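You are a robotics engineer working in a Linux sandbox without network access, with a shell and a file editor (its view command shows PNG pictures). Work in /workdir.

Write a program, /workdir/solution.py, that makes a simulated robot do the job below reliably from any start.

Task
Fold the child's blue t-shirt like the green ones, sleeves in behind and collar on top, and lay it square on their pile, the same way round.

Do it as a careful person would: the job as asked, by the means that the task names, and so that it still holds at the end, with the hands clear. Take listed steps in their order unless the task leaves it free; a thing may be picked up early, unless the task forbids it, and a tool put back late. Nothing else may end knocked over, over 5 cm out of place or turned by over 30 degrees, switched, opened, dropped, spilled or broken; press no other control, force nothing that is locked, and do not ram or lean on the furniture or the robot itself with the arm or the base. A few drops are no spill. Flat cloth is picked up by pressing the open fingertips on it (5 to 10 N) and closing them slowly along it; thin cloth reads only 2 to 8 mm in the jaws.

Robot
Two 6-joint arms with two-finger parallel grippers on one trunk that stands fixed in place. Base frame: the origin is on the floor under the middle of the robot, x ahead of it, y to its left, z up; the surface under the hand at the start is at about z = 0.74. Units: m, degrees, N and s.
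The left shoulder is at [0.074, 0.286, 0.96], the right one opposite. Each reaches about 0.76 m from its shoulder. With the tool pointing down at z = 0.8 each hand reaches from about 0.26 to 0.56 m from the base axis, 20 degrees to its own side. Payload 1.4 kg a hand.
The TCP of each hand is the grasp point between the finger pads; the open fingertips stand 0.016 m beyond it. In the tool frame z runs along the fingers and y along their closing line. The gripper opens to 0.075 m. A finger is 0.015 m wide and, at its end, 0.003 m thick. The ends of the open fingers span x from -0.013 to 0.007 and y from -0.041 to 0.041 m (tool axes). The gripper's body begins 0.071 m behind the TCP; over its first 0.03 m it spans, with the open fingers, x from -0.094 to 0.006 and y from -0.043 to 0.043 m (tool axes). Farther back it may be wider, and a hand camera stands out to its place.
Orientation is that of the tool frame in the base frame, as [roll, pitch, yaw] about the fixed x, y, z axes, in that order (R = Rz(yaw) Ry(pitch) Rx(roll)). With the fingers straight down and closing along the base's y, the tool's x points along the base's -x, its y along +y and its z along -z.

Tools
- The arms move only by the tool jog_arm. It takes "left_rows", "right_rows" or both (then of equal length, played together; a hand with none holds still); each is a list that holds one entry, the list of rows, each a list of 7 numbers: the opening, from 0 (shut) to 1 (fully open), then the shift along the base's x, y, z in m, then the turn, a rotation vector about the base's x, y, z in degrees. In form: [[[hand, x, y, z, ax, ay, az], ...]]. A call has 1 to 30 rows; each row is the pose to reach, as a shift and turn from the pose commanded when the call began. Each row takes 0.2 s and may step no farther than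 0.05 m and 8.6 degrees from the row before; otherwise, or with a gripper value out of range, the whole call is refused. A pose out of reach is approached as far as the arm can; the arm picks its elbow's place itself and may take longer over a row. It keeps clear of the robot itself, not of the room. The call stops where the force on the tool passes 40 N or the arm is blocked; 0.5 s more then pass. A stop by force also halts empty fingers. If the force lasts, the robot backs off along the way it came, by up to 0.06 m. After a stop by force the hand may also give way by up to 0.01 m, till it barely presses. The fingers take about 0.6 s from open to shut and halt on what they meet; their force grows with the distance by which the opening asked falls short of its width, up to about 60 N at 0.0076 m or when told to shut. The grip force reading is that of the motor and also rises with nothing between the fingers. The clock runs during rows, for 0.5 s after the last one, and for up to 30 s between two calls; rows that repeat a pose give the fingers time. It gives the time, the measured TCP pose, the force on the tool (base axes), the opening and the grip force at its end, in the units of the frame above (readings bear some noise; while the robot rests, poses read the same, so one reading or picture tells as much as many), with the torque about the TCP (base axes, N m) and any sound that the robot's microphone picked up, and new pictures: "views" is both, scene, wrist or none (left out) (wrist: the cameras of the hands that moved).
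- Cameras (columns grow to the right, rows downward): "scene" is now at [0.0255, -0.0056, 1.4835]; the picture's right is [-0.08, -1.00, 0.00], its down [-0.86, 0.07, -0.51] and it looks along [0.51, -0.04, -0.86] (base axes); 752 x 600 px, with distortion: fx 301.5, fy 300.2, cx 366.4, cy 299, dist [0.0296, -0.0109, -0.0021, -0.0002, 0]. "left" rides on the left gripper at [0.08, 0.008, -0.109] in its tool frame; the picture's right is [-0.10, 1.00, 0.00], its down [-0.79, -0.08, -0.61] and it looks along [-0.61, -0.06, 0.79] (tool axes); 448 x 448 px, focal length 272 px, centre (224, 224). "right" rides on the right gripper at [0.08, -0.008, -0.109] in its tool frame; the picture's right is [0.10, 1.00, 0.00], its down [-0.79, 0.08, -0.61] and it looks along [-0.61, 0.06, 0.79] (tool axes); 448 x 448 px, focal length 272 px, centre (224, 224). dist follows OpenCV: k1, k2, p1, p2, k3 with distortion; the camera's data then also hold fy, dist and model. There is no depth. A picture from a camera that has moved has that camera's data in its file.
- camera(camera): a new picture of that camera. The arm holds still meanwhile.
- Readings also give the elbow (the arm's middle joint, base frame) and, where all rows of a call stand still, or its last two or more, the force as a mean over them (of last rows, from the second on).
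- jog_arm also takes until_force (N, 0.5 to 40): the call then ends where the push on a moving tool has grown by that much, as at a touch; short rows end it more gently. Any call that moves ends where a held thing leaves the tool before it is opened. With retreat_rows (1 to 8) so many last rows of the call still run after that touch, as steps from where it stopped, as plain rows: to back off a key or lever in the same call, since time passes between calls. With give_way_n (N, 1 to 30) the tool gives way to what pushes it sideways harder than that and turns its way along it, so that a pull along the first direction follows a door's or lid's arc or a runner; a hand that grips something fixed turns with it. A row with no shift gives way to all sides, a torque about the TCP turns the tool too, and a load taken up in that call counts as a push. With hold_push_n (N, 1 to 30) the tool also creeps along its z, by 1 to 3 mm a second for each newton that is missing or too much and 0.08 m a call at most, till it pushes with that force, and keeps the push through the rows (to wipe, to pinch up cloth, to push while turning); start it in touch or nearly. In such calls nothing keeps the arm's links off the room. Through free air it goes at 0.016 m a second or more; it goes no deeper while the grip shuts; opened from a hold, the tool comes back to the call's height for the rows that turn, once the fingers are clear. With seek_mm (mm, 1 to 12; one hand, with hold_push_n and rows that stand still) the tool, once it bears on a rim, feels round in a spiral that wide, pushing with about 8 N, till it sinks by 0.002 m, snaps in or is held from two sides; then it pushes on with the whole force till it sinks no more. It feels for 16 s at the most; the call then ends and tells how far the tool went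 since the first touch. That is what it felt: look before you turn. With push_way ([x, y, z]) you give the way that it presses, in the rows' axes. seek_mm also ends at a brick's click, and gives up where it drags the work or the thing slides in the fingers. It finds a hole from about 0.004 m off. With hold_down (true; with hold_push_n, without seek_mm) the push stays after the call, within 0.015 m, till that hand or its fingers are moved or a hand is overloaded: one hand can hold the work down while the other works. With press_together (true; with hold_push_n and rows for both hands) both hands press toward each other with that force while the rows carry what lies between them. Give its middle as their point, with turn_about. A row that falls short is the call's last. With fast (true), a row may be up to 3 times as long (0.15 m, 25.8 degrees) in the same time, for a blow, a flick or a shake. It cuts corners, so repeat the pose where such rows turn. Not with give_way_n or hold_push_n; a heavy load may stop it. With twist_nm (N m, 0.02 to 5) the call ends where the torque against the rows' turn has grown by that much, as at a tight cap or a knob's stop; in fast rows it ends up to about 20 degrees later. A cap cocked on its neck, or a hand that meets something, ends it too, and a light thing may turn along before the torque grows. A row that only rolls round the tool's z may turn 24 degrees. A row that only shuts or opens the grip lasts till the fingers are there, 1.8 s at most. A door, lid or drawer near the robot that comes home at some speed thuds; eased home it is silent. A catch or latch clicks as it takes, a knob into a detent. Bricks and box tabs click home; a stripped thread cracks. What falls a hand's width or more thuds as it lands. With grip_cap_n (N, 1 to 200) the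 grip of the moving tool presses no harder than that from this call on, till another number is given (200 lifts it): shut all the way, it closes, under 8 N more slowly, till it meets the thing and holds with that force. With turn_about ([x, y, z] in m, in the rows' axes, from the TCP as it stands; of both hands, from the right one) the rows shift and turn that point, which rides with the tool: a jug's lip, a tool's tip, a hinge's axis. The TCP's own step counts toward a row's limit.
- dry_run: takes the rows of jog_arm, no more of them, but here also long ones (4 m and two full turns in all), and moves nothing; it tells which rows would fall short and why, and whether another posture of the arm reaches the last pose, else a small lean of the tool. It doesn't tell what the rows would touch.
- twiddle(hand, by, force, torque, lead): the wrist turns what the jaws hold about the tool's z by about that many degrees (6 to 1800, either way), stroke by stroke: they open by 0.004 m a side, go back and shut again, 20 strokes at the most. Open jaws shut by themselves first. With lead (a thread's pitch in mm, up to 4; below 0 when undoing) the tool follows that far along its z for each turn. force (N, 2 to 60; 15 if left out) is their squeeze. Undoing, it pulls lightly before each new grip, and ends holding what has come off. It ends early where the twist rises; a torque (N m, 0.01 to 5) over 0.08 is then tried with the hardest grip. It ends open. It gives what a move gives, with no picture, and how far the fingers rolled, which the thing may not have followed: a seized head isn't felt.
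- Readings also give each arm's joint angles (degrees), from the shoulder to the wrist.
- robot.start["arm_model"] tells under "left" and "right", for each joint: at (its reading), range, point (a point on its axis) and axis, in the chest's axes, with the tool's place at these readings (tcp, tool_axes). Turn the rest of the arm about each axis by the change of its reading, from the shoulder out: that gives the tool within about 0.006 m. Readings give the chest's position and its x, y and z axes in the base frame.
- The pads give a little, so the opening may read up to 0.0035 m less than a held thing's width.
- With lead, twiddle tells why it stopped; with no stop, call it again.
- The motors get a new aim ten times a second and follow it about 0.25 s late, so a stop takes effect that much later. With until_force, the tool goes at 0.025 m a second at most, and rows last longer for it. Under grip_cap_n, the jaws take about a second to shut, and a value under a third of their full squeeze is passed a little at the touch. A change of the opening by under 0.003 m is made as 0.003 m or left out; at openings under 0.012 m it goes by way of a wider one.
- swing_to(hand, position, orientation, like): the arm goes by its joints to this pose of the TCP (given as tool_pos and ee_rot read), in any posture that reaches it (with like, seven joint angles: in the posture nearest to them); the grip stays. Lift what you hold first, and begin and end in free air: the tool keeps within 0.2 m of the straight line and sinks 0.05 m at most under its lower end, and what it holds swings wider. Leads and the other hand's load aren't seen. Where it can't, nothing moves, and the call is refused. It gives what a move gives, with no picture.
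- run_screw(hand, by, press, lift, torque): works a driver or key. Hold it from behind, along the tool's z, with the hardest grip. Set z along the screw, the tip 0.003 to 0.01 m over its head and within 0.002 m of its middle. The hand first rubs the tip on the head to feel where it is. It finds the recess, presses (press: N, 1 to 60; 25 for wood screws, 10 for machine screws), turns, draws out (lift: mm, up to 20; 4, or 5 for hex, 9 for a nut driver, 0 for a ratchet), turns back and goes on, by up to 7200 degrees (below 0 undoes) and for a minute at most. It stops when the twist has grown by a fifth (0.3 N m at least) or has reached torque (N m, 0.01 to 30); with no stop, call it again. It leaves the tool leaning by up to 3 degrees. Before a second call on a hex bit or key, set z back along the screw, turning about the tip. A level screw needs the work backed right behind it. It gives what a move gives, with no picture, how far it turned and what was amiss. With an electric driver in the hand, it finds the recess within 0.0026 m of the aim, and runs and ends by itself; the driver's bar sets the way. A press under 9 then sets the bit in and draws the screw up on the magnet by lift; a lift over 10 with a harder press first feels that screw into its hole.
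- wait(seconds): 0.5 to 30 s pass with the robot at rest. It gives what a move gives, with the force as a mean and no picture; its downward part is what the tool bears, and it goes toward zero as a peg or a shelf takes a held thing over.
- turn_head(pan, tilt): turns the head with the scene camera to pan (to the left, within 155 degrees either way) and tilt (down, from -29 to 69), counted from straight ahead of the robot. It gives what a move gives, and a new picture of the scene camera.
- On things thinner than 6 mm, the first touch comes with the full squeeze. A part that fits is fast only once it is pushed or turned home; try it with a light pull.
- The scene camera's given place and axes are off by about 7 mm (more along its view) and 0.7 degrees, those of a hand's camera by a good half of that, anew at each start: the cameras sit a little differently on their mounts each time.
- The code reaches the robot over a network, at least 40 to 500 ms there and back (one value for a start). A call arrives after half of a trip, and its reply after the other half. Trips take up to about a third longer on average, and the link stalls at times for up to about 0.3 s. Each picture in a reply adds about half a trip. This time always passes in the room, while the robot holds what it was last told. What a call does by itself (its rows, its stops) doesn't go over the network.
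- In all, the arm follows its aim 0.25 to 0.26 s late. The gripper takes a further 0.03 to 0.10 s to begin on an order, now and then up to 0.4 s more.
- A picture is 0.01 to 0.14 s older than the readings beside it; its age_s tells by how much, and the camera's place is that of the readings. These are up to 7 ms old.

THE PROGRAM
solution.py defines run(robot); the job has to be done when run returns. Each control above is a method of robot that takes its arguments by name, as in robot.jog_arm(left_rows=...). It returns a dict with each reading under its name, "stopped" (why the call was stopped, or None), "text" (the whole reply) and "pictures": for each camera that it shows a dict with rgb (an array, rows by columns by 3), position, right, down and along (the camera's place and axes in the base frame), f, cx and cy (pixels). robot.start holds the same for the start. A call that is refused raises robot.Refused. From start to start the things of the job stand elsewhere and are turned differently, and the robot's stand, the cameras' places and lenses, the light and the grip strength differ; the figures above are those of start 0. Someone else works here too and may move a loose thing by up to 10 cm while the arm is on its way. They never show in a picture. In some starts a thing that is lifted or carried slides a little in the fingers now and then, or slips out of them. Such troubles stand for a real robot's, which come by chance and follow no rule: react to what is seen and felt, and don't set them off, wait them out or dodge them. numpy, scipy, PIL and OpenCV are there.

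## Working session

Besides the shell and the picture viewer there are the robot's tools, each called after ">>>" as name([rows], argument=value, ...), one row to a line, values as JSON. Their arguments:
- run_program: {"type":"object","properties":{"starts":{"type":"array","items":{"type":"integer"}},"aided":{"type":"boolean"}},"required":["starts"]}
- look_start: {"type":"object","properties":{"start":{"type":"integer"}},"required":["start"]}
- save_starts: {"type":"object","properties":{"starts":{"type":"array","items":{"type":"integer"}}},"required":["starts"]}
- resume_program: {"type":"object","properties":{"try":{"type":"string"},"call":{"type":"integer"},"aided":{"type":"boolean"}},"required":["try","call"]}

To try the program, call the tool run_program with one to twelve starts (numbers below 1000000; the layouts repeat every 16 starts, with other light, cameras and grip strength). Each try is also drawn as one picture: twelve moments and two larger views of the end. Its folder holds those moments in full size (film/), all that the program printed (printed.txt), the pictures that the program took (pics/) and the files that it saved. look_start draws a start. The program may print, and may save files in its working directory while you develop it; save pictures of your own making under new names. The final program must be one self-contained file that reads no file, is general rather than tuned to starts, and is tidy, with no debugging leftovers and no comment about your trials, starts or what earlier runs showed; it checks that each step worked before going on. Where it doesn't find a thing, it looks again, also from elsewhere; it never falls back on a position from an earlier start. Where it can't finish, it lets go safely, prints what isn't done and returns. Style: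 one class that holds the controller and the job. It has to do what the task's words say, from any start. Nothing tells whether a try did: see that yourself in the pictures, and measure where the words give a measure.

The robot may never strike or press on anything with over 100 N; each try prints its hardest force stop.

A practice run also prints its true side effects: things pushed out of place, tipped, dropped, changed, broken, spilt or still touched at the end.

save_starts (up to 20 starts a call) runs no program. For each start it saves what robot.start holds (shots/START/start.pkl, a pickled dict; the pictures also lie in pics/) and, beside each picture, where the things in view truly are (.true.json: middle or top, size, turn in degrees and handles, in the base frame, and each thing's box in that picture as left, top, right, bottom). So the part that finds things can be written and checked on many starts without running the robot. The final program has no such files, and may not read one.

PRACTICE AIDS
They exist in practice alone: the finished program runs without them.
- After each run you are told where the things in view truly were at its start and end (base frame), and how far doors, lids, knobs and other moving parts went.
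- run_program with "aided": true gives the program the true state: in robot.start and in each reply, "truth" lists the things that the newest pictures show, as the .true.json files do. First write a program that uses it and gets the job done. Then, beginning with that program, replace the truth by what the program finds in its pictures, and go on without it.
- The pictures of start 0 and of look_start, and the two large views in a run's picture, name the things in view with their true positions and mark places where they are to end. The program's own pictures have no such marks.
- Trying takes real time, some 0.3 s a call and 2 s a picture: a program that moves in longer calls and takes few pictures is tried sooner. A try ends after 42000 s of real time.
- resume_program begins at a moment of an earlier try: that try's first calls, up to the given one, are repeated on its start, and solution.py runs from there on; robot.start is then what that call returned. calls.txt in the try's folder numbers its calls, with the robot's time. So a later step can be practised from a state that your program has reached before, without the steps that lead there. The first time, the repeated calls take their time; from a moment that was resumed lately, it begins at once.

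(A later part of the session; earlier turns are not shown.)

```bash
cd /workdir; cat src/c_sight.py src/d_fit.py
```

```text
    # ---------------------------------------------------------------- seeing

    @staticmethod
    def corrected(cam, error):
        """The camera shifted and turned by the error, which is given in its own axes."""
        frame = np.array([cam["right"], cam["down"], cam["along"]])
        right, down, along = Rotation.from_rotvec(error[3:]).as_matrix() @ frame
        return dict(cam, position=cam["position"] + error[:3] @ frame, right=right, down=down, along=along)

    def look(self):
        return self.corrected(self.robot.camera(camera="scene")["pictures"]["scene"], self.camera_error)

    @staticmethod
    def channels(cam):
        return np.moveaxis(cv2.GaussianBlur(cam["rgb"].astype(np.float32), (0, 0), 0.7), 2, 0)

    def blue(self, cam):
        r, g, b = self.channels(cam)
        return (b - r > np.minimum(0.12 * (b + r) + 3, 24)) & (b > g)

    def green(self, cam):
        r, g, b = self.channels(cam)
        mask = (g - r > 0.07 * (g + r) + 2) & (g - b > 0.07 * (g + b) + 2)
        return cv2.morphologyEx(mask.astype(np.uint8), cv2.MORPH_OPEN, np.ones((3, 3), np.uint8)) > 0

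    @staticmethod
    def behind_plate(cam, points):
        """Which places on the table the robot's mounting plate hides."""
        eye = np.asarray(cam["position"])
        crossing = eye[:2] + (points - eye[:2]) * (eye[2] - PLATE[2]) / (eye[2] - TABLE)
        return (np.abs(crossing) < PLATE[:2] + 0.015).all(axis=-1)

    @staticmethod
    def contour(mask):
        """The border of the largest patch in pixels, or None."""
        found, _ = cv2.findContours(mask.astype(np.uint8), cv2.RETR_EXTERNAL, cv2.CHAIN_APPROX_NONE)
        largest = max(found, key=cv2.contourArea, default=None)
        return largest[:, 0] if largest is not None and cv2.contourArea(largest) > 300 else None

    def outline(self, cam, z=TABLE + 0.005):
        border = self.contour(self.blue(cam))
        return None if border is None else on_plane(cam, border, z)

    @staticmethod
    def grid(centre, heading, size, cell):
        along, across = np.meshgrid(*(np.arange(s / 2, -s / 2, -cell) for s in size), indexing="ij")
        return centre + along[..., None] * unit(heading) + across[..., None] * unit(heading + 90)

    def top_view(self, cam, centre, heading, size, z, cell=0.002):
        """The picture as seen from above, with the heading up; size is (length, width)."""
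        ground = self.grid(centre, heading, size, cell)
        pixels = project(cam, np.dstack([ground, np.full(ground.shape[:2], z)])).astype(np.float32)
        return cv2.remap(np.ascontiguousarray(cam["rgb"]), pixels[..., 0], pixels[..., 1],
                         cv2.INTER_CUBIC).astype(np.float32)

    @staticmethod
    def rectangle(points):
        """Centre, heading of the long side, length and width of the rectangle that most points lie on."""
        centre, size, heading = cv2.minAreaRect(points.astype(np.float32))

        def misfit(x):
            local = np.abs((points - x[:2]) @ axes(x[2]))
            return (local - x[3:] / 2).max(axis=1)

        x = least_squares(misfit, [*centre, heading, *size], loss="cauchy", f_scale=0.003,
                          x_scale=[0.01, 0.01, 3, 0.01, 0.01]).x
        if x[3] < x[4]:
            x[2:] = x[2] + 90, x[4], x[3]
        return x[:2], wrap(x[2], 180), x[3], x[4]

    @staticmethod
    def extent(points, heading):
        """Centre, length and width of the box round the points, with half a pixel added on every side."""
        low, high = (points @ axes(heading)).min(axis=0), (points @ axes(heading)).max(axis=0)
        return axes(heading) @ (low + high) / 2, *(high - low + 0.004)

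    def find_table(self, cam, inside):
        """The table's near edge as (inward heading, distance from the origin).

        It is the straight step from dark to light that lies nearest to the point inside. Where none shows, the
        table runs on behind the mounting plate.
        """
        cell, steps = 0.005, []
        for heading in np.arange(-70, 70.1, 1.0):
            window = inside - unit(heading) * 0.26, heading, (0.4, 0.8)
            level = np.log(self.top_view(cam, *window, TABLE, cell).mean(axis=2) + 10)
            seen = ~self.behind_plate(cam, self.grid(*window, cell))[3:]
            step = (np.clip(level[:-3] - level[3:], -0.25, 0.25) * seen).sum(axis=1) / np.maximum(seen.sum(axis=1), 110)
            steps += [(step[k], heading, 0.06 + (k + 1.5) * cell) for k in np.flatnonzero(step > 0.12)]
        if not steps:
            return 0.0, PLATE[0] + 0.05
        nearest = min(gap for _, _, gap in steps)
        _, heading, gap = max(step for step in steps if step[2] < nearest + 0.02)
        return heading, inside @ unit(heading) - gap

    def find_pile(self, cam, expected=None):
        """The place of the green shirts, or None: a box that covers all the green and none of the bare table."""
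        green = self.green(cam)
        patches, _ = cv2.findContours(green.astype(np.uint8), cv2.RETR_EXTERNAL, cv2.CHAIN_APPROX_NONE)
        patches = [patch[:, 0] for patch in patches
                   if len(patch) > (20 if expected else 100) and norm(on_plane(cam, patch, TABLE)).max() < 1.1]
        if not patches:
            return None
        seen = np.concatenate(patches)
        seen = seen[np.linspace(0, len(seen) - 1, 120).astype(int)]
        cloth = cv2.morphologyEx((green | self.blue(cam)).astype(np.uint8), cv2.MORPH_CLOSE, np.ones((5, 5), np.uint8))
        plate = project(cam, PLATE * [[1, 1, 1], [1, -1, 1], [0, -1, 1], [0, 1, 1]])
        cv2.fillPoly(cloth, [plate.astype(np.int32)], 1)
        bare = cv2.distanceTransform(1 - cloth, cv2.DIST_L2, 5)
        ring = self.resample(np.array([[1, 1], [1, -1], [-1, -1], [-1, 1]]) * FOLDED / 2, 60)

        def misfit(x):
            rim = x[:2] + (ring - [0.006, 0]) @ axes(x[2]).T
            pixels = project(cam, [at(p, z) for z in (TABLE + 0.016, PILE_TOP - 0.008) for p in rim])
            hull = cv2.convexHull(pixels.astype(np.float32))
            return np.r_[[max(0, -cv2.pointPolygonTest(hull, pixel, True)) for pixel in seen.tolist()],
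                         map_coordinates(bare, pixels.T[::-1], order=1, mode="nearest")]

        def slope(x):
            return np.transpose([(misfit(x + d) - misfit(x - d)) / (2 * d.sum()) for d in np.diag([0.001, 0.001, 0.3])])

        def fit(centre, heading):
            return least_squares(misfit, [*centre, heading], slope, loss="soft_l1", f_scale=1.5, x_scale=[0.01, 0.01, 3])

        centre, _, heading = cv2.minAreaRect(on_plane(cam, seen, TABLE + 0.03).astype(np.float32))
        if expected and self.is_loaded(cam, expected):
            stayed, moved = fit(*expected), fit(centre, expected.heading + wrap(heading - expected.heading, 90))
            x = stayed.x if stayed.cost < moved.cost + 30 else moved.x
            return Place(x[:2], wrap(x[2] + 1.5))
        options = []
        for found, back in itertools.product((fit(centre, heading), fit(centre, heading + 90)), (0, 1)):
            place = Place(found.x[:2] - 0.012 * back * unit(found.x[2]), wrap(found.x[2] + 180 * back + 1.5))
            as_expected = unit(place.heading) @ unit(expected.heading) if expected else 0
            options.append((self.collar(cam, place) - 0.2 * math.log(found.cost + 50) + 0.1 * as_expected, place))
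        return max(options, key=lambda option: option[0])[1]

    def collar(self, cam, place):
        """How clearly the dark arc of a collar shows where a pile at that place would have it."""
        view = self.top_view(cam, place.centre + 0.07 * unit(place.heading), place.heading, (0.09, 0.13), PILE_TOP - 0.01)
        arc = cv2.ellipse(np.zeros((16, 41), np.float32), (20, -14), (28, 22), 0, 0, 180, -1, 7)
        on_cloth = cv2.matchTemplate(np.float32(self.green({"rgb": view})), np.ones_like(arc), cv2.TM_CCORR) / arc.size
        match = cv2.matchTemplate(np.log(np.maximum(view[..., 1], 1)), arc, cv2.TM_CCOEFF_NORMED)
        return (match * on_cloth).max()

    def is_loaded(self, cam, place):
        """Whether the blue shirt lies on a pile at that place."""
        return self.blue({"rgb": self.top_view(cam, *place, FOLDED - 0.06, PILE_TOP)}).mean() > 0.2

    def survey(self, z=TABLE + 0.005):
        """Looks with the hands at rest; gives the shirt's outline."""
        self.rest(*HANDS)
        self.cam = self.look()
        return self.outline(self.cam, z)

    def has_moved(self, colour):
        """Whether the colour now shows where it did not at the last survey."""
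        before = cv2.dilate(colour(self.cam).astype(np.uint8), np.ones((9, 9), np.uint8))
        return np.count_nonzero(colour(self.look()) & (before == 0)) > 250

    def shows_print(self, cam):
        """Whether there is a light picture within the blue."""
        blue = self.blue(cam)
        border = self.contour(blue)
        if border is None:
            return False
        inner = cv2.erode(cv2.fillPoly(np.zeros(blue.shape, np.uint8), [border], 1), np.ones((5, 5), np.uint8)) > 0
        red = self.channels(cam)[0]
        return np.count_nonzero(inner & ~blue & (red > 1.5 * np.median(red[blue]))) > 40

    @staticmethod
    def pointing(cam, tip, frame):
        """The fingertips' pixel and the way that they point in the picture."""
        way = project(cam, tip) - project(cam, tip - 0.04 * frame[:, 2])
        return project(cam, tip), way / norm(way)

    def stands_out(self, hand, tip, frame):
        """Whether the camera would see the fingertips well ahead of the rest of the hand."""
        pixel, way = self.pointing(self.cam, tip, frame)
        balls = np.r_[self.balls(hand, tip, frame)[2:], np.c_[tip + (BODY_CORNERS - FINGERTIP) @ frame.T, [0.008] * 4]]
        offsets = (project(self.cam, balls[:, :3]) - pixel) * norm(tip - self.cam["position"]) / self.cam["f"]
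        return ((norm(offsets) > balls[:, 3] + 0.09) | (offsets @ way < -balls[:, 3] - 0.004)).all()

    def find_fingertips(self, cam, hand):
        """The shut fingertips' foremost point in the tool frame and its pixel, or None; the last survey is the backdrop."""
        tip, frame = self.pose(hand)
        expected, way = self.pointing(cam, tip, frame)
        grid = np.stack(np.meshgrid(*(c + np.arange(-24, 24.1, 0.25) for c in expected)), -1).astype(np.float32)
        ratio = cam["rgb"].max(axis=2).astype(np.float32) / np.maximum(self.cam["rgb"].max(axis=2), 1)
        shade = cv2.remap(ratio, grid[..., 0], grid[..., 1], cv2.INTER_LINEAR)
        dark, light = np.percentile(shade, [2, 70])
        mask = (shade < (dark + light) / 2) & (norm(grid - expected) < 24)
        count, labels = cv2.connectedComponents(mask.astype(np.uint8))
        if count < 2 or dark > 0.6 * light:
            return None
        shank = norm(grid - expected + 12 * way) < 12
        pixels = grid[labels == max(range(1, count), key=lambda k: np.count_nonzero(shank & (labels == k)))]
        corner = np.clip((project(cam, tip + 0.006 * frame[:, 0]) - expected) @ way, -1, 1)
        point = np.array([0.001 + 0.004 * corner, -0.002 * SIDE[hand], -0.004])
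        return point, pixels[pixels @ way > (pixels @ way).max() - 1.5].mean(axis=0)

    def show_hand(self, hand):
        """Shows the fingertips to the scene camera before a plain backdrop; gives poses, points and pixels."""
        level = self.cam["rgb"].max(axis=2)
        plain = (level > 0.55 * np.median(level)) & ~self.blue(self.cam) & ~self.green(self.cam)
        plain = cv2.erode(plain.astype(np.uint8), np.ones((25, 25), np.uint8))
        shifts, seen = sorted(np.mgrid[-8:9, -8:9].reshape(2, -1).T * 0.025, key=norm), []
        for x, y, heading, lean in POSTURES:
            for tip in (at(shift + [x, y * SIDE[hand]], 0.85) for shift in shifts):
                if tip[0] < 0.27 or not map_coordinates(plain, project(self.cam, tip)[::-1, None], order=0)[0]:
                    continue
                pose = tip, self.leant(hand, tip, tool(heading * SIDE[hand], lean))
                way = {hand: [(*pose, 0.0), (*pose, 0.0, 2)]}
                if self.slack(hand, *pose) > 3 and self.stands_out(hand, *pose) and self.is_free(way):
                    if self.move(way) and (found := self.find_fingertips(self.look(), hand)):
                        seen.append((self.pose(hand), *found))
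                    break
        self.rest(hand)
        return seen

    def calibrate(self):
        """Fits the scene camera's mounting error and the errors of the joints' readings."""
        seen = {hand: self.show_hand(hand) for hand in HANDS}

        def misfit(x):
            self.camera_error, self.joint_error = x[:6], dict(zip(HANDS, x[6:].reshape(2, 6)))
            cam = self.corrected(self.cam, x[:6])
            parts = [x / ([0.007, 0.007, 0.014] + [0.01] * 3 + [3, 3, 5, 8, 4, 4] * 2)]
            for hand in HANDS:
                for pose, point, pixel in seen[hand]:
                    tip, frame = self.converted(hand, pose, 1)
                    parts.append(project(cam, tip + frame @ point) - pixel)
                for tip in (at(ARM_BASE[hand] + [reach, 0], TABLE) for reach in (0.32, 0.42)):
                    parts.append((self.converted(hand, (tip, tool()), 1)[0] - tip) / [0.008, 0.008, 0.0015])
            return np.concatenate(parts)

        x = np.zeros(18)
        for loss in ("soft_l1", "cauchy"):
            x = least_squares(misfit, x, loss=loss, f_scale=2, x_scale=[0.01] * 6 + [1] * 12).x
        misfit(x)
        self.aim = {hand: self.converted(hand, self.aim[hand], 1) for hand in HANDS}
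    # ---------------------------------------------------------------- reading the shirt's outline

    @staticmethod
    def resample(outline, count):
        ring = np.r_[outline, outline[:1]]
        walked = np.r_[0, np.cumsum(norm(np.diff(ring, axis=0)))]
        marks = np.linspace(0, walked[-1], count, endpoint=False)
        return np.c_[np.interp(marks, walked, ring[:, 0]), np.interp(marks, walked, ring[:, 1])]

    @staticmethod
    def distance_field(polygon, cell=0.004, reach=0.6):
        """A function that tells how far points (complex numbers) lie outside the polygon; negative inside."""
        origin, size = polygon.mean(axis=0) - reach, int(2 * reach / cell)
        corners = np.round((polygon - origin) / cell * 16).astype(np.int32)
        mask = cv2.fillPoly(np.zeros((size, size), np.uint8), [corners], 1, shift=4)
        field = (cv2.distanceTransform(1 - mask, cv2.DIST_L2, 5) - cv2.distanceTransform(mask, cv2.DIST_L2, 5)
                 + mask) * np.float32(cell)
        shift = np.complex64(complex(*(origin - cell / 2)))

        def distance(points):
            index = (points - shift) * np.float32(1 / cell)
            return field[np.clip(index.imag, 0, size - 1).astype(np.int32),
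                         np.clip(index.real, 0, size - 1).astype(np.int32)]
        return distance

    def explain(self, outline, folds):
        """Ways in which the pattern, folded so many times, could give the outline: costs and landmarks, best first.

        A guess holds the pattern's place, turn and shrinking, and each fold's direction and offset from the hull.
        """
        middle = outline.mean(axis=0)
        rim = (self.resample(outline - middle, 60) @ [1, 1j]).astype(np.complex64)
        in_pattern, in_outline = self.distance_field(PATTERN), self.distance_field(outline - middle)
        marks = (PATTERN @ [1, 1j]).astype(np.complex64)
        directions = np.exp(1j * np.radians(np.arange(360)))
        support = (((outline - middle) @ [1, 1j])[:, None] / directions).real.max(axis=0).astype(np.float32)

        def judge(x):
            place, spin = x[:, :1] + 1j * x[:, 1:2], np.exp(1j * x[:, 2:3])
            long, wide = 1 - np.abs(x[:, 3:4]), 1 - np.abs(x[:, 4:5])
            lines = [(np.exp(1j * x[:, k:k + 1]), x[:, k + 1:k + 2] + support[
                np.round(np.degrees(x[:, k:k + 1])).astype(int) % 360]) for k in range(5, 5 + 2 * folds, 2)]

            def outside(points, lines):
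                if not lines:
                    local = (points - place) * spin.conj()
                    return in_pattern(local.real / long + 1j * (local.imag / wide))
                normal, offset = lines[-1]
                beyond = (points * normal.conj()).real - offset
                return np.maximum(beyond, np.minimum(outside(points, lines[:-1]),
                                                     outside(points - 2 * beyond * normal, lines[:-1])))

            found = place + spin * (marks.real * long + 1j * (marks.imag * wide))
            for normal, offset in lines:
                found = found - 2 * np.maximum((found * normal.conj()).real - offset, 0) * normal
            cost = (np.log1p((outside(rim, lines) / 0.008) ** 2).mean(axis=1)
                    + 0.3 * np.log1p((np.maximum(in_outline(found), 0) / 0.01) ** 2).mean(axis=1)
                    + 0.1 * ((x[:, 3] / 0.08) ** 2 + (x[:, 4] / 0.14) ** 2) + FOLD_COST * folds)
            return cost, found

        random = np.random.default_rng(0)
        count = (1500, 6000, 14000, 14000)[folds]
        hull = cv2.convexHull(outline.astype(np.float32))[:, 0] @ [1, 1j]
        sides = np.roll(hull, -1) - hull
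        x = np.zeros((count, 5 + 2 * folds), np.float32)
        x[:, :2] = random.normal(0, 0.06 if folds else 0.02, (count, 2))
        x[:, 2] = random.uniform(0, 2 * np.pi, count)
        x[:, 5::2] = random.choice(np.angle(sides / 1j), (count, folds), p=np.abs(sides) / np.abs(sides).sum())
        spread = np.array([0.02, 0.02, 0.12, 0.03, 0.04] + [0.08, 0.005] * folds, np.float32)
        cost = judge(x)[0]
        for keep, rounds, size in ((count // 4, 8, 1.2), (count // 12, 25, 0.8), (200, 60, 0.5), (60, 120, 0.2)):
            best = np.argsort(cost)[:keep]
            x, cost = x[best], cost[best]
            for _ in range(rounds):
                step = random.standard_normal(x.shape, np.float32) * (random.random(x.shape) < 0.5)
                trial = x + step * spread * np.float32(size)
                new = judge(trial)[0]
                x[new < cost], cost = trial[new < cost], np.minimum(new, cost)
        cost, found = judge(x[np.argsort(cost)])
        return cost, np.dstack([found.real, found.imag]) + middle

    def guesses(self, outline):
        """Weights and landmarks of the likely ways in which the shirt lies, best first."""
        cost, marks = (np.concatenate(part) for part in zip(*(self.explain(outline, folds) for folds in range(4))))
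        best = np.argsort(cost)[:80]
        weights = np.exp((cost.min() - cost[best]) / 0.05)
        return weights / weights.sum(), marks[best]

    def corners(self, outline):
        """The outline's outward corners, each with the bearing in which it points."""
        ring = self.resample(outline, int(cv2.arcLength(outline.astype(np.float32), True) / 0.004))
        behind, ahead = np.roll(ring, 7, axis=0), np.roll(ring, -7, axis=0)
        chord, bulge = ahead - behind, ring - (ahead + behind) / 2
        outward = np.c_[chord[:, 1], -chord[:, 0]] * np.sign(cv2.contourArea(ring.astype(np.float32), True))
        height = (bulge * outward).sum(axis=1) / np.maximum(norm(chord), 1e-6)
        found = []
        for k in np.argsort(-height):
            if height[k] > 0.005 and all(norm(ring[k] - p) > 0.035 for p, _ in found):
                found.append((ring[k], bearing(outward[k])))
        return found

    def holds_to_try(self, outline, afresh):
        """Pairs of corners to hang the shirt from, best first, each with the chance that it is the hem.

        To hang it afresh, the corners that were last let go of are left out.
        """
        worth = np.zeros((len(PATTERN), len(PATTERN)))
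        for first, second, value in ((HEM, NECK + SLEEVE + CUFF, 0.2), (NECK, SLEEVE + CUFF, 0.3),
                                     ([1, 2], [4, 7, 8], 0.5), ([7, 8], [5], 0.5), ([4], [5], 1.0)):
            worth[np.ix_(first, second)] = worth[np.ix_(second, first)] = value
        weights, marks = self.guesses(outline)
        weights = weights * np.clip((cv2.contourArea(outline.astype(np.float32)) - 0.035) / 0.03, 0, 1)
        corners, pairs = self.corners(outline), []
        there = [np.exp(-(norm(marks - p) / 0.045) ** 2) for p, _ in corners]
        for (a, at_a), (b, at_b) in itertools.combinations(zip(corners, there), 2):
            span = norm(a[0] - b[0])
            both = at_a[:, :, None] * at_b[:, None, :]
            hem = weights @ np.maximum(both[:, 4, 5], both[:, 5, 4])
            value = weights @ (both * worth).max(axis=(1, 2)) + 0.5 * span + self.random.normal(0, 0.01)
            again = [min(norm(p - q) for q in self.released.values()) < 0.06 for p, _ in (a, b)]
            far = any(min(norm(p - base) for base in ARM_BASE.values()) > REACH + 0.025 for p, _ in (a, b))
            if span > 0.09 and not (afresh and any(again)):
                pairs.append((value - 0.25 * (all(again) and hem < 0.5) - 0.6 * far * hem, hem, (a, b)))
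        return [pair[1:] for pair in sorted(pairs, key=lambda pair: -pair[0])]

    def fit_flat(self, outline, whole_sleeves):
        """Neck and heading of the shirt lying flat with its collar near, and its flaw: under 1 if smooth and whole."""
        start = PATTERN - [PATTERN[0, 0], 0]
        edge = np.roll(start, -1, axis=0) - start

        def misfit(x, points):
            along, across = ((points - x[:2]) @ axes(x[2])).T
            offset = np.c_[along / (1 + x[3]), (across - x[5] * along) / (1 + x[4])][:, None] - start
            share = np.clip((offset * edge).sum(axis=2) / norm(edge) ** 2, 0, 1)
            return np.r_[norm(offset - share[..., None] * edge).min(axis=1), 0.1 * x[3:]]

        def fit(points, centre, heading):
            return least_squares(misfit, [*centre, heading, 0, 0, 0], loss="cauchy", f_scale=0.005,
                                 x_scale=[0.01, 0.01, 3, 0.03, 0.03, 0.05], args=[points])

        rim, middle = self.resample(outline, 400), self.extent(outline, self.heading)[0]
        whole = min((fit(rim[::2], middle + axes(self.heading) @ [-0.21, across], self.heading + twist)
                     for twist in (-10, 10) for across in (-0.02, 0.02)), key=lambda result: result.cost).x
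        neck = fit(rim[np.argsort(norm(rim - whole[:2]))[:44]], whole[:2], whole[2]).x[:2]
        heading = bearing(whole[:2] + axes(whole[2]) @ [0.33, 0.33 * whole[5]] - neck)
        body = np.log(self.top_view(self.cam, whole[:2] + 0.21 * unit(heading), heading, (0.3, 0.2), TABLE).sum(axis=2) + 1)
        wrinkles = np.abs(cv2.GaussianBlur(body, (0, 0), 1.5) - cv2.GaussianBlur(body, (0, 0), 6)).mean()
        stray = np.mean(misfit(whole, rim)[:-3] > 0.012)
        hidden = PATTERN[:, 1].max() - min(((rim - neck) @ unit(heading + 90 * side)).max() for side in (1, -1))
        return neck, heading, max(wrinkles / 0.026, stray / 0.2, -whole[3] / 0.055, -whole[4] / 0.05,
                                  norm(neck - whole[:2]) / 0.025, norm(neck - self.origin) / 0.07,
                                  whole_sleeves * hidden / 0.025)
```

```bash
cd /workdir; cat src/e_spread.py
```

```text
    # ---------------------------------------------------------------- spreading the shirt out

    def choose_workplace(self):
        """Where the flat shirt's collar belongs: as near the middle as the table allows, its hem toward both hands."""
        for aside in np.copysign(np.arange(0, 0.37, 0.01), self.table[0]):
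            self.origin, self.heading = np.array([0.29 + 0.09 * abs(aside), aside]), -78 * aside
            self.origin[0] += max(0.02 - self.room(self.origin), 0)
            if all(self.room(self.spot(*p)) > -0.012 for p in PATTERN - [PATTERN[0, 0], 0]):
                break
        self.front = np.clip(self.origin, [0, -0.15], [1, 0.15])

    def spot(self, along, across=0.0):
        """A place on the table, counted from where the collar of the flat shirt belongs."""
        return self.origin + along * unit(self.heading) + across * unit(self.heading + 90)

    def room(self, p):
        """How far a place lies inside the table's near edge."""
        return p @ unit(self.table[0]) - self.table[1]

    def both(self, stages, splay=45, lean=0):
        """Ways for two hands from (middle, height, bearing from right to left, gap) for each stage.

        With no splay the hands head toward each other; it turns them away from the robot.
        """
        ways = {hand: [] for hand in HANDS}
        for (middle, z, line, gap), hand in itertools.product(stages, HANDS):
            tip = at(middle + SIDE[hand] * gap / 2 * unit(line), z)
            own = self.azimuth(hand, tip)
            heading = own + np.clip(wrap(line - 90 - SIDE[hand] * (90 - splay) - own), -105, 105)
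            ways[hand].append((tip, self.leant(hand, tip, tool(heading, lean))))
        return ways

    def misses_at(self, p):
        """How often a pinch near that place has missed since the shirt last hung."""
        return sum(norm(p[:2] - q) < 0.05 for q in self.missed)

    def pinching_place(self, hand, outline, corner, window=0.08):
        """A place just inside the corner, deeper after a miss, or as near to it as hand and table reach; or None."""
        misses = self.misses_at(corner[0])
        wanted = corner[0] - (0.011 + 0.012 * misses) * unit(corner[1])
        places = self.grid(wanted, 0, (window, window), 0.002).reshape(-1, 2)
        inset = -self.distance_field(outline, 0.002)(places @ [1, 1j])
        fit = ((inset > 0.003 + 0.008 * misses) & (norm(places - ARM_BASE[hand]) < REACH) & (self.room(places) > 0.012)
               & ~self.covers_pile(places, 0.03))
        return places[fit][np.argmin((norm(places - wanted) + 0.5 * inset)[fit])] if fit.any() and misses < 3 else None

    def plan_hold(self, outline, left, right):
        """Pinching poses at two corners, the way from there up to the hang, and its gap; or None."""
        places = {hand: self.pinching_place(hand, outline, corner) for hand, corner in zip(HANDS, (left, right))}
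        if any(p is None for p in places.values()):
            return None
        line = 90 + wrap(bearing(places["left"] - places["right"]) - 90)
        if abs(line - 90 + self.heading) > 115:
            return None
        # A hand that heads away from the other one would twist its corner on the way up.
        options = [self.grips(hand, places[hand], inward + wrap(outward + 90 - inward, 180), 1.1)
                   for hand, (_, outward), inward in zip(HANDS, (left, right), (line - 170, line - 10))]
        start, gap = (places["left"] + places["right"]) / 2, max(norm(places["left"] - places["right"]), 0.16)
        lift = self.both([(start + (self.front + [0.08, 0] - start) * share, z, line + (90 - line) * share, gap)
                          for share, z in ((0.4, 0.92), (0.8, 1.05), (1, HANG))])
        tries = 0
        for pair in sorted(itertools.product(*options), key=lambda pair: pair[0][0] + pair[1][0]):
            poses = {hand: pose for hand, (_, pose) in zip(HANDS, pair)}
            if self.clearance(poses) < 0.006 + 0.004 * tries:
                continue
            up = {hand: [(tip + 0.06 * UP, frame)] + lift[hand] for hand, (tip, frame) in poses.items()}
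            if self.can_pinch(poses, up):
                return poses, up, gap
            tries += 1
            if tries == 8:
                break
        return None

    def tighten(self, stage, gap):
        """Moves the hands apart till the cloth holds them back; gives the gap at which it is just taut."""
        while gap < 0.54:
            gap += 0.035
            if not self.carry(self.both([(*stage, gap)])):
                return None
            measured = norm(self.tip("left")[:2] - self.tip("right")[:2])
            if gap - measured > 0.006:
                return measured - 0.35 * (gap - measured) - 0.006
        return gap

    def put_down(self):
        """Lays whatever the hands still hold on the middle of the table and lets go."""
        idle = [hand for hand in HANDS if not self.holds(hand)]
        busy = [hand for hand in HANDS if hand not in idle]
        if idle:
            self.move({hand: [(self.aim[hand][0] + 0.01 * UP, self.aim[hand][1], 0.5, 3)] for hand in idle})
            self.rest(*idle)
        if len(busy) == 2:
            gap = max(0.16, norm(self.tip("left") - self.tip("right")) - 0.03)
            if min(self.tip(hand)[2] for hand in HANDS) > 0.85:
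                self.move(self.both([(self.front + [0.3, 0], TABLE + 0.03, 90, gap)]))
        elif busy and self.tip(busy[0])[2] > 0.85:
            hand = busy[0]
            stages = [at(self.front + [0.12, -0.1 * SIDE[hand]], 1.1),
                      at(self.front + [0.22, 0.18 * SIDE[hand]], TABLE + 0.03)]
            self.move({hand: [(tip, tool(self.azimuth(hand, tip))) for tip in stages]})
        if busy:
            self.let_go({hand: np.zeros(2) for hand in busy}, 0.5)

    def hang(self, poses, up, gap):
        """Hangs the shirt taut between the hands; gives their gap, or None with the hands empty."""
        misses = max(self.misses_at(tip) for tip, _ in poses.values())
        if (self.pinch(poses, min(0.5 + 0.15 * misses, 0.8), min(5 + misses, 7)) and self.carry(up)
                and (gap := self.tighten((self.front + [0.08, 0], HANG, 90), gap - 0.01))):
            self.missed = []
            return gap
        self.missed += [poses[hand][0][:2] for hand in HANDS if not self.holds(hand)]
        return self.put_down()

    def lay_away(self, gap):
        """Lowers the hanging shirt near the table's edge and draws it out, so that its near side ends on top."""
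        near = max(-0.08, 0.19 - min(self.spot(0, side * gap / 2)[0] for side in (1, -1)))
        stages = [(near, HANG), (near, 1.13), (0.12 + 0.4 * near, 0.99), (0.26, 0.855), (0.365, 0.78), (0.4, TABLE + 0.018)]
        if not self.carry(self.both([(self.spot(along), z, self.heading + 90, gap) for along, z in stages]), 0.04):
            return self.put_down()
        self.let_go({hand: 0.028 * unit(self.heading + 50 * SIDE[hand]) for hand in HANDS})
        return True

    def lay_turned(self, gap):
        """Lays the shirt down a quarter turn round, so that the hands can change over."""
        side = -1 if self.front[1] < -0.05 else 1
        (near, far), base = HANDS[::side], np.array([0.29, self.front[1]])
        stages = [(0.13, 0.08, 1.14, 35), (0.16, 0.19, 1.04, 58), (0.175, 0.11, 0.88, 68), (0.18, 0.02, TABLE + 0.022, 75)]
        if not self.carry(self.both([(base + [x, side * y], z, 90 + side * twist, gap)
                                     for x, y, z, twist in stages], 70), 0.04):
            return self.put_down()
        self.let_go({far: 0.025 * unit(-45 * side)})
        tip, frame = self.aim[near]
        end = tip[:2] + 0.12 * unit(-87 * side)
        self.move({near: [(at(end + [1.4 * max(0.035 - self.room(end), 0), 0], tip[2]), frame)]}, 0.04)
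        self.let_go({near: 0.025 * unit(-115 * side)})
        return True

    def drag_in(self, outline):
        """Draws the shirt by one hand off the pile, or to where both can reach it."""
        places = [(p - 0.03 * unit(outward), PILE_TOP, outward)
                  for p, outward in self.corners(self.outline(self.cam, PILE_TOP + 0.012)) if self.covers_pile(p, 0.01)]
        places += [(p - 0.02 * unit(outward), TABLE, outward)
                   for p, outward in self.corners(outline) if not self.covers_pile(p, 0.06)]
        for k, hand in itertools.product(self.random.permutation(len(places)), self.random.permutation(HANDS)):
            p, z, outward = places[k]
            for _, (_, frame) in self.grips(hand, p, outward + 90, 0)[:1]:
                pose = {hand: (at(p, z), frame)}
                up = {hand: [(at(p, z + 0.1), frame), (at(self.front + [0.12, 0], 1.1), tool(-40 * SIDE[hand]))]}
                if self.room(p) > 0.012 and self.can_pinch(pose, up):
                    if self.pinch(pose, 0.6) and self.move(up):
                        self.missed = []
                    return self.put_down()
        return None

    def turn_over(self, outline, state):
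        """Hangs the shirt from its best two corners and lays it down again; gives the new state.

        That is "laid" when it was laid from its hem with the back up, and "turned" when the hands have to change over.
        """
        if self.covers_pile(outline, -0.02).any():
            return self.drag_in(outline)

        def holds():
            if state == "turned" and (corners := self.corners(outline)):
                places = [self.released[OTHER[hand]] for hand in HANDS]
                pair = [min(corners, key=lambda corner: norm(corner[0] - p)) for p in places]
                if all(norm(corner[0] - p) < 0.07 for corner, p in zip(pair, places)):
                    yield 1.0, pair
            for (hem, pair), way in itertools.product(self.holds_to_try(outline, state == "laid")[:8], (1, -1)):
                yield hem, sorted(pair, key=lambda corner: -way * corner[0][1])

        for hem, pair in holds():
            if plan := self.plan_hold(outline, *pair):
                break
        else:
            return self.drag_in(outline)
        if not (gap := self.hang(*plan)):
            return None
        if hem < 0.3 or not 0.2 < gap < 0.33:
            self.lay_away(gap)
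        elif self.shows_print(self.look()):
            return "turned" if self.lay_turned(gap) else None
        elif self.lay_away(gap):
            return "laid"
        return None
```

```bash
cd /workdir; cat src/f_fold.py
```

```text
    # ---------------------------------------------------------------- folding

    def farthest(self, outline, neck, heading, way, reach):
        """The outline's point on the table that lies farthest that way; all as (along, across) from the neck."""
        local = (outline - neck) @ axes(heading)
        local = local[(self.room(outline) > 0.015) & (local[:, 0] > reach[0]) & (local[:, 0] < reach[1])]
        return local[np.argmax(local @ way)] if len(local) else np.zeros(2)

    def fold_over(self, p, q, heading, ease):
        """Pinches the cloth's edge at p, or as near as can be reached, and turns it over to q.

        At the top of its arc the hand gives the cloth so much ease toward the collar.
        """
        hands = sorted(HANDS, key=lambda hand: max(norm(p - ARM_BASE[hand]), norm(q - ARM_BASE[hand])))
        rise = 0.055 + 0.15 * norm(q - p)
        for back, hand in itertools.product(np.arange(0, 0.07, 0.005), hands):
            start = p - back * unit(heading)
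            for cost, (tip, frame) in self.grips(hand, start, heading, 0.3)[:1]:
                arc = [at(start + (q - p) * share - ease * height * unit(heading), TABLE + 0.014 + rise * height)
                       for share, height in ((0.05, 0.2), (0.3, 0.65), (0.6, 1), (0.85, 0.7), (1, 0.35), (1, 0))]
                level = tool(bearing(frame[:2, 1]) - 90)
                way = {hand: [(point, self.leant(hand, point, level)) for point in arc]}
                if cost < 60 and self.can_pinch({hand: (tip, frame)}, way):
                    if self.pinch({hand: (tip, frame)}) and self.carry(way, 0.035):
                        self.let_go({hand: 0.032 * (q - p) / norm(q - p)})
                        return True
                    return self.put_down()
        return None

    def flap(self, outline, neck, heading, side, sleeve):
        """Where to pinch a sleeve or a hem corner, and where to lay it, as (along, across) from the neck."""
        if sleeve:
            p = self.farthest(outline, neck, heading, [-0.35, side], (0.03, 0.2)) + [0.005, -0.008 * side]
            line = SLEEVE_FOLD + 0.12 * max(0.222 - side * p[1], 0)
            return p, np.array([p[0] - SLEEVE_UP, 2 * line * side - p[1]])
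        p = self.farthest(outline, neck, heading, [0.6, side], (0.33, 0.5)) - [0.014, 0.005 * side]
        return p, np.array([p[0], (2 * HEM_FOLD - 0.143) * side])

    def fold_sides(self, outline, neck, heading):
        """Folds each hem corner and sleeve over the back; gives the outline of the strip, or None."""
        for side, sleeve in itertools.product((1, -1), (False, True)):
            for miss in range(3):
                p, q = self.flap(outline, neck, heading, side, sleeve)
                if side * p[1] < 0.105:
                    break
                p = p - [0, 0.006 * miss * side]
                done = self.fold_over(neck + axes(heading) @ p, neck + axes(heading) @ q, heading, 0 if sleeve else 0.015)
                before, outline = outline, self.survey()
                if outline is None or not done and norm(outline.mean(axis=0) - before.mean(axis=0)) > 0.025:
                    return None
                if done and side * self.flap(outline, neck, heading, side, sleeve)[0][1] < side * p[1] - 0.015:
                    break
            else:
                return None
        _, length, width = self.extent(outline, self.rectangle(outline)[1])
        return outline if length > 0.38 and width < FOLDED[1] + 0.04 else None

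    def turned_in(self, hand, heading, inward, lean):
        """Heading and lean of a hand turned inward by that angle; it goes back first where its wrist can't turn so far."""
        way = heading - inward * SIDE[hand]
        return (way + 180, -lean / 2) if SIDE[hand] * self.heading < -10 else (way, lean)

    def facing(self, middle, z, heading, gap, inward, lean=28):
        """Poses of two hands that hold the ends of an edge."""
        poses = {}
        for hand in HANDS:
            tip = at(middle + SIDE[hand] * gap / 2 * unit(heading + 90), z)
            poses[hand] = (tip, self.leant(hand, tip, tool(*self.turned_in(hand, heading, inward, lean))))
        return poses

    @staticmethod
    def chain(stages):
        return {hand: [stage[hand] for stage in stages] for hand in HANDS}

    def corner_poses(self, middle, heading, gap, inward):
        """Pinching poses of two hands that face each other, leant till there is room between them."""
        return max((self.facing(middle, TABLE, heading, gap, inward, lean) for lean in range(28, 43, 2)),
                   key=lambda poses: min(self.clearance(poses), 0.014))

    def near_edge(self, outline, heading, slope, inset):
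        """The middle and width of the outline a little way in from its two near corners."""
        local = self.resample(outline, 600) @ axes(heading)
        along = np.mean([local[np.argmax(local @ [-slope, side]), 0] for side in (1, -1)]) + inset
        across = local[np.abs(local[:, 0] - along) < 0.003, 1]
        return axes(heading) @ [along, (across.min() + across.max()) / 2], np.ptp(across)

    def fold_collar(self, outline, miss):
        """Turns the collar half of the strip over onto the hem half; gives its heading, or None."""
        middle, heading, _, _ = self.rectangle(outline)
        heading = self.heading + wrap(heading - self.heading, 180)
        along, across = axes(heading).T
        neck = middle + along * ((outline - middle) @ along).min()
        reach = (outline - neck) @ along
        hem = self.extent(outline[reach > reach.max() - 0.08], heading)[0] + 0.04 * along
        start, width = self.near_edge(outline, heading, 0.7, 0.007 + 0.005 * miss)
        gap = width - 0.026 - 0.006 * miss
        end = hem + (OVERLAP - (start - neck) @ along) * along
        back = np.clip(max(norm(end + SIDE[hand] * gap / 2 * across - ARM_BASE[hand]) for hand in HANDS) - 0.7, 0, 0.05)
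        poses, gap = self.corner_poses(start, heading, gap, 115), gap + 0.012
        rise = [(start + (ahead - back) * along, z, inward, 32)
                for ahead, z, inward in ((0, 0.02, 115), (0.015, 0.04, 105), (0.05, 0.1, 95), (0.11, 0.15, 90))]
        fall = [(end - (short + back) * along, z, inward, 28)
                for short, z, inward in ((0.185, 0.16, 90), (0.082, 0.125, 85), (0.02, 0.075, 80), (0, 0.035, 80))]
        way = self.chain([self.facing(middle, TABLE + z, heading, gap, *posture) for middle, z, *posture in rise + fall])
        if not (self.pinch(poses, 0.55 + 0.08 * miss, 4 + miss) and self.carry(way, 0.036)):
            return self.put_down()
        self.let_go({hand: 0.022 * along + 0.008 * SIDE[hand] * across for hand in HANDS}, 0.3)
        return heading

    def measure(self, outline, heading):
        """The folded shirt's place near that heading, with its length and width."""
        heading += wrap(self.rectangle(outline)[1] - heading, 90)
        centre, *size = self.extent(outline, heading)
        return Place(centre, heading), np.array(size)

    def flaw(self, outline, heading, z):
        """Under 1 if the shirt is a smooth, square packet of the green ones' size with its print in the middle on top."""
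        centre, found, *size = self.rectangle(outline)
        bulk = np.array(size if abs(wrap(found - heading, 180)) < 45 else size[::-1])
        if bulk.min() < 0.12:
            return np.inf
        (_, heading), size = self.measure(outline, heading)
        local = (outline - centre) @ axes(heading)
        sticking_out = max(-local[:, 0].min() - bulk[0] / 2, np.abs(local[:, 1]).max() - bulk[1] / 2)
        empty = 1 - cv2.contourArea(outline.astype(np.float32)) / np.ptp(local, axis=0).prod()
        view = self.top_view(self.cam, centre, heading, bulk - 0.03, z + 0.025)
        blue, cells = self.blue({"rgb": view}), self.grid(0, 0, bulk - 0.03, 0.002)
        plain = cv2.erode(np.float32(blue), np.ones((9, 9))) * (np.abs(cells[..., 0] + 0.005) < bulk[0] / 2 - 0.055)
        if np.count_nonzero(~blue) < 300 or not plain.any():
            return np.inf
        fine, coarse = (cv2.GaussianBlur(np.log(view.sum(axis=2) + 1) * plain, (0, 0), sigma)[plain > 0]
                        / cv2.GaussianBlur(plain, (0, 0), sigma)[plain > 0] for sigma in (1.5, 6))
        return max(np.abs((bulk + size) / 2 + [0.003, 0.005] - FOLDED).max() / 0.02, sticking_out / 0.014, empty / 0.2,
                   abs(cells[~blue][:, 1].mean()) / 0.018, np.abs(fine - coarse).mean() / 0.032)

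    def fold(self, outline, neck, heading):
        """Folds the flat shirt; gives the packet's heading, or None."""
        outline = self.fold_sides(outline, neck, heading)
        for miss in range(4):
            if outline is None or self.rectangle(outline)[2] < 0.38:
                break
            if (heading := self.fold_collar(outline, miss)) is not None:
                return heading
            outline = self.survey()
        return None
```

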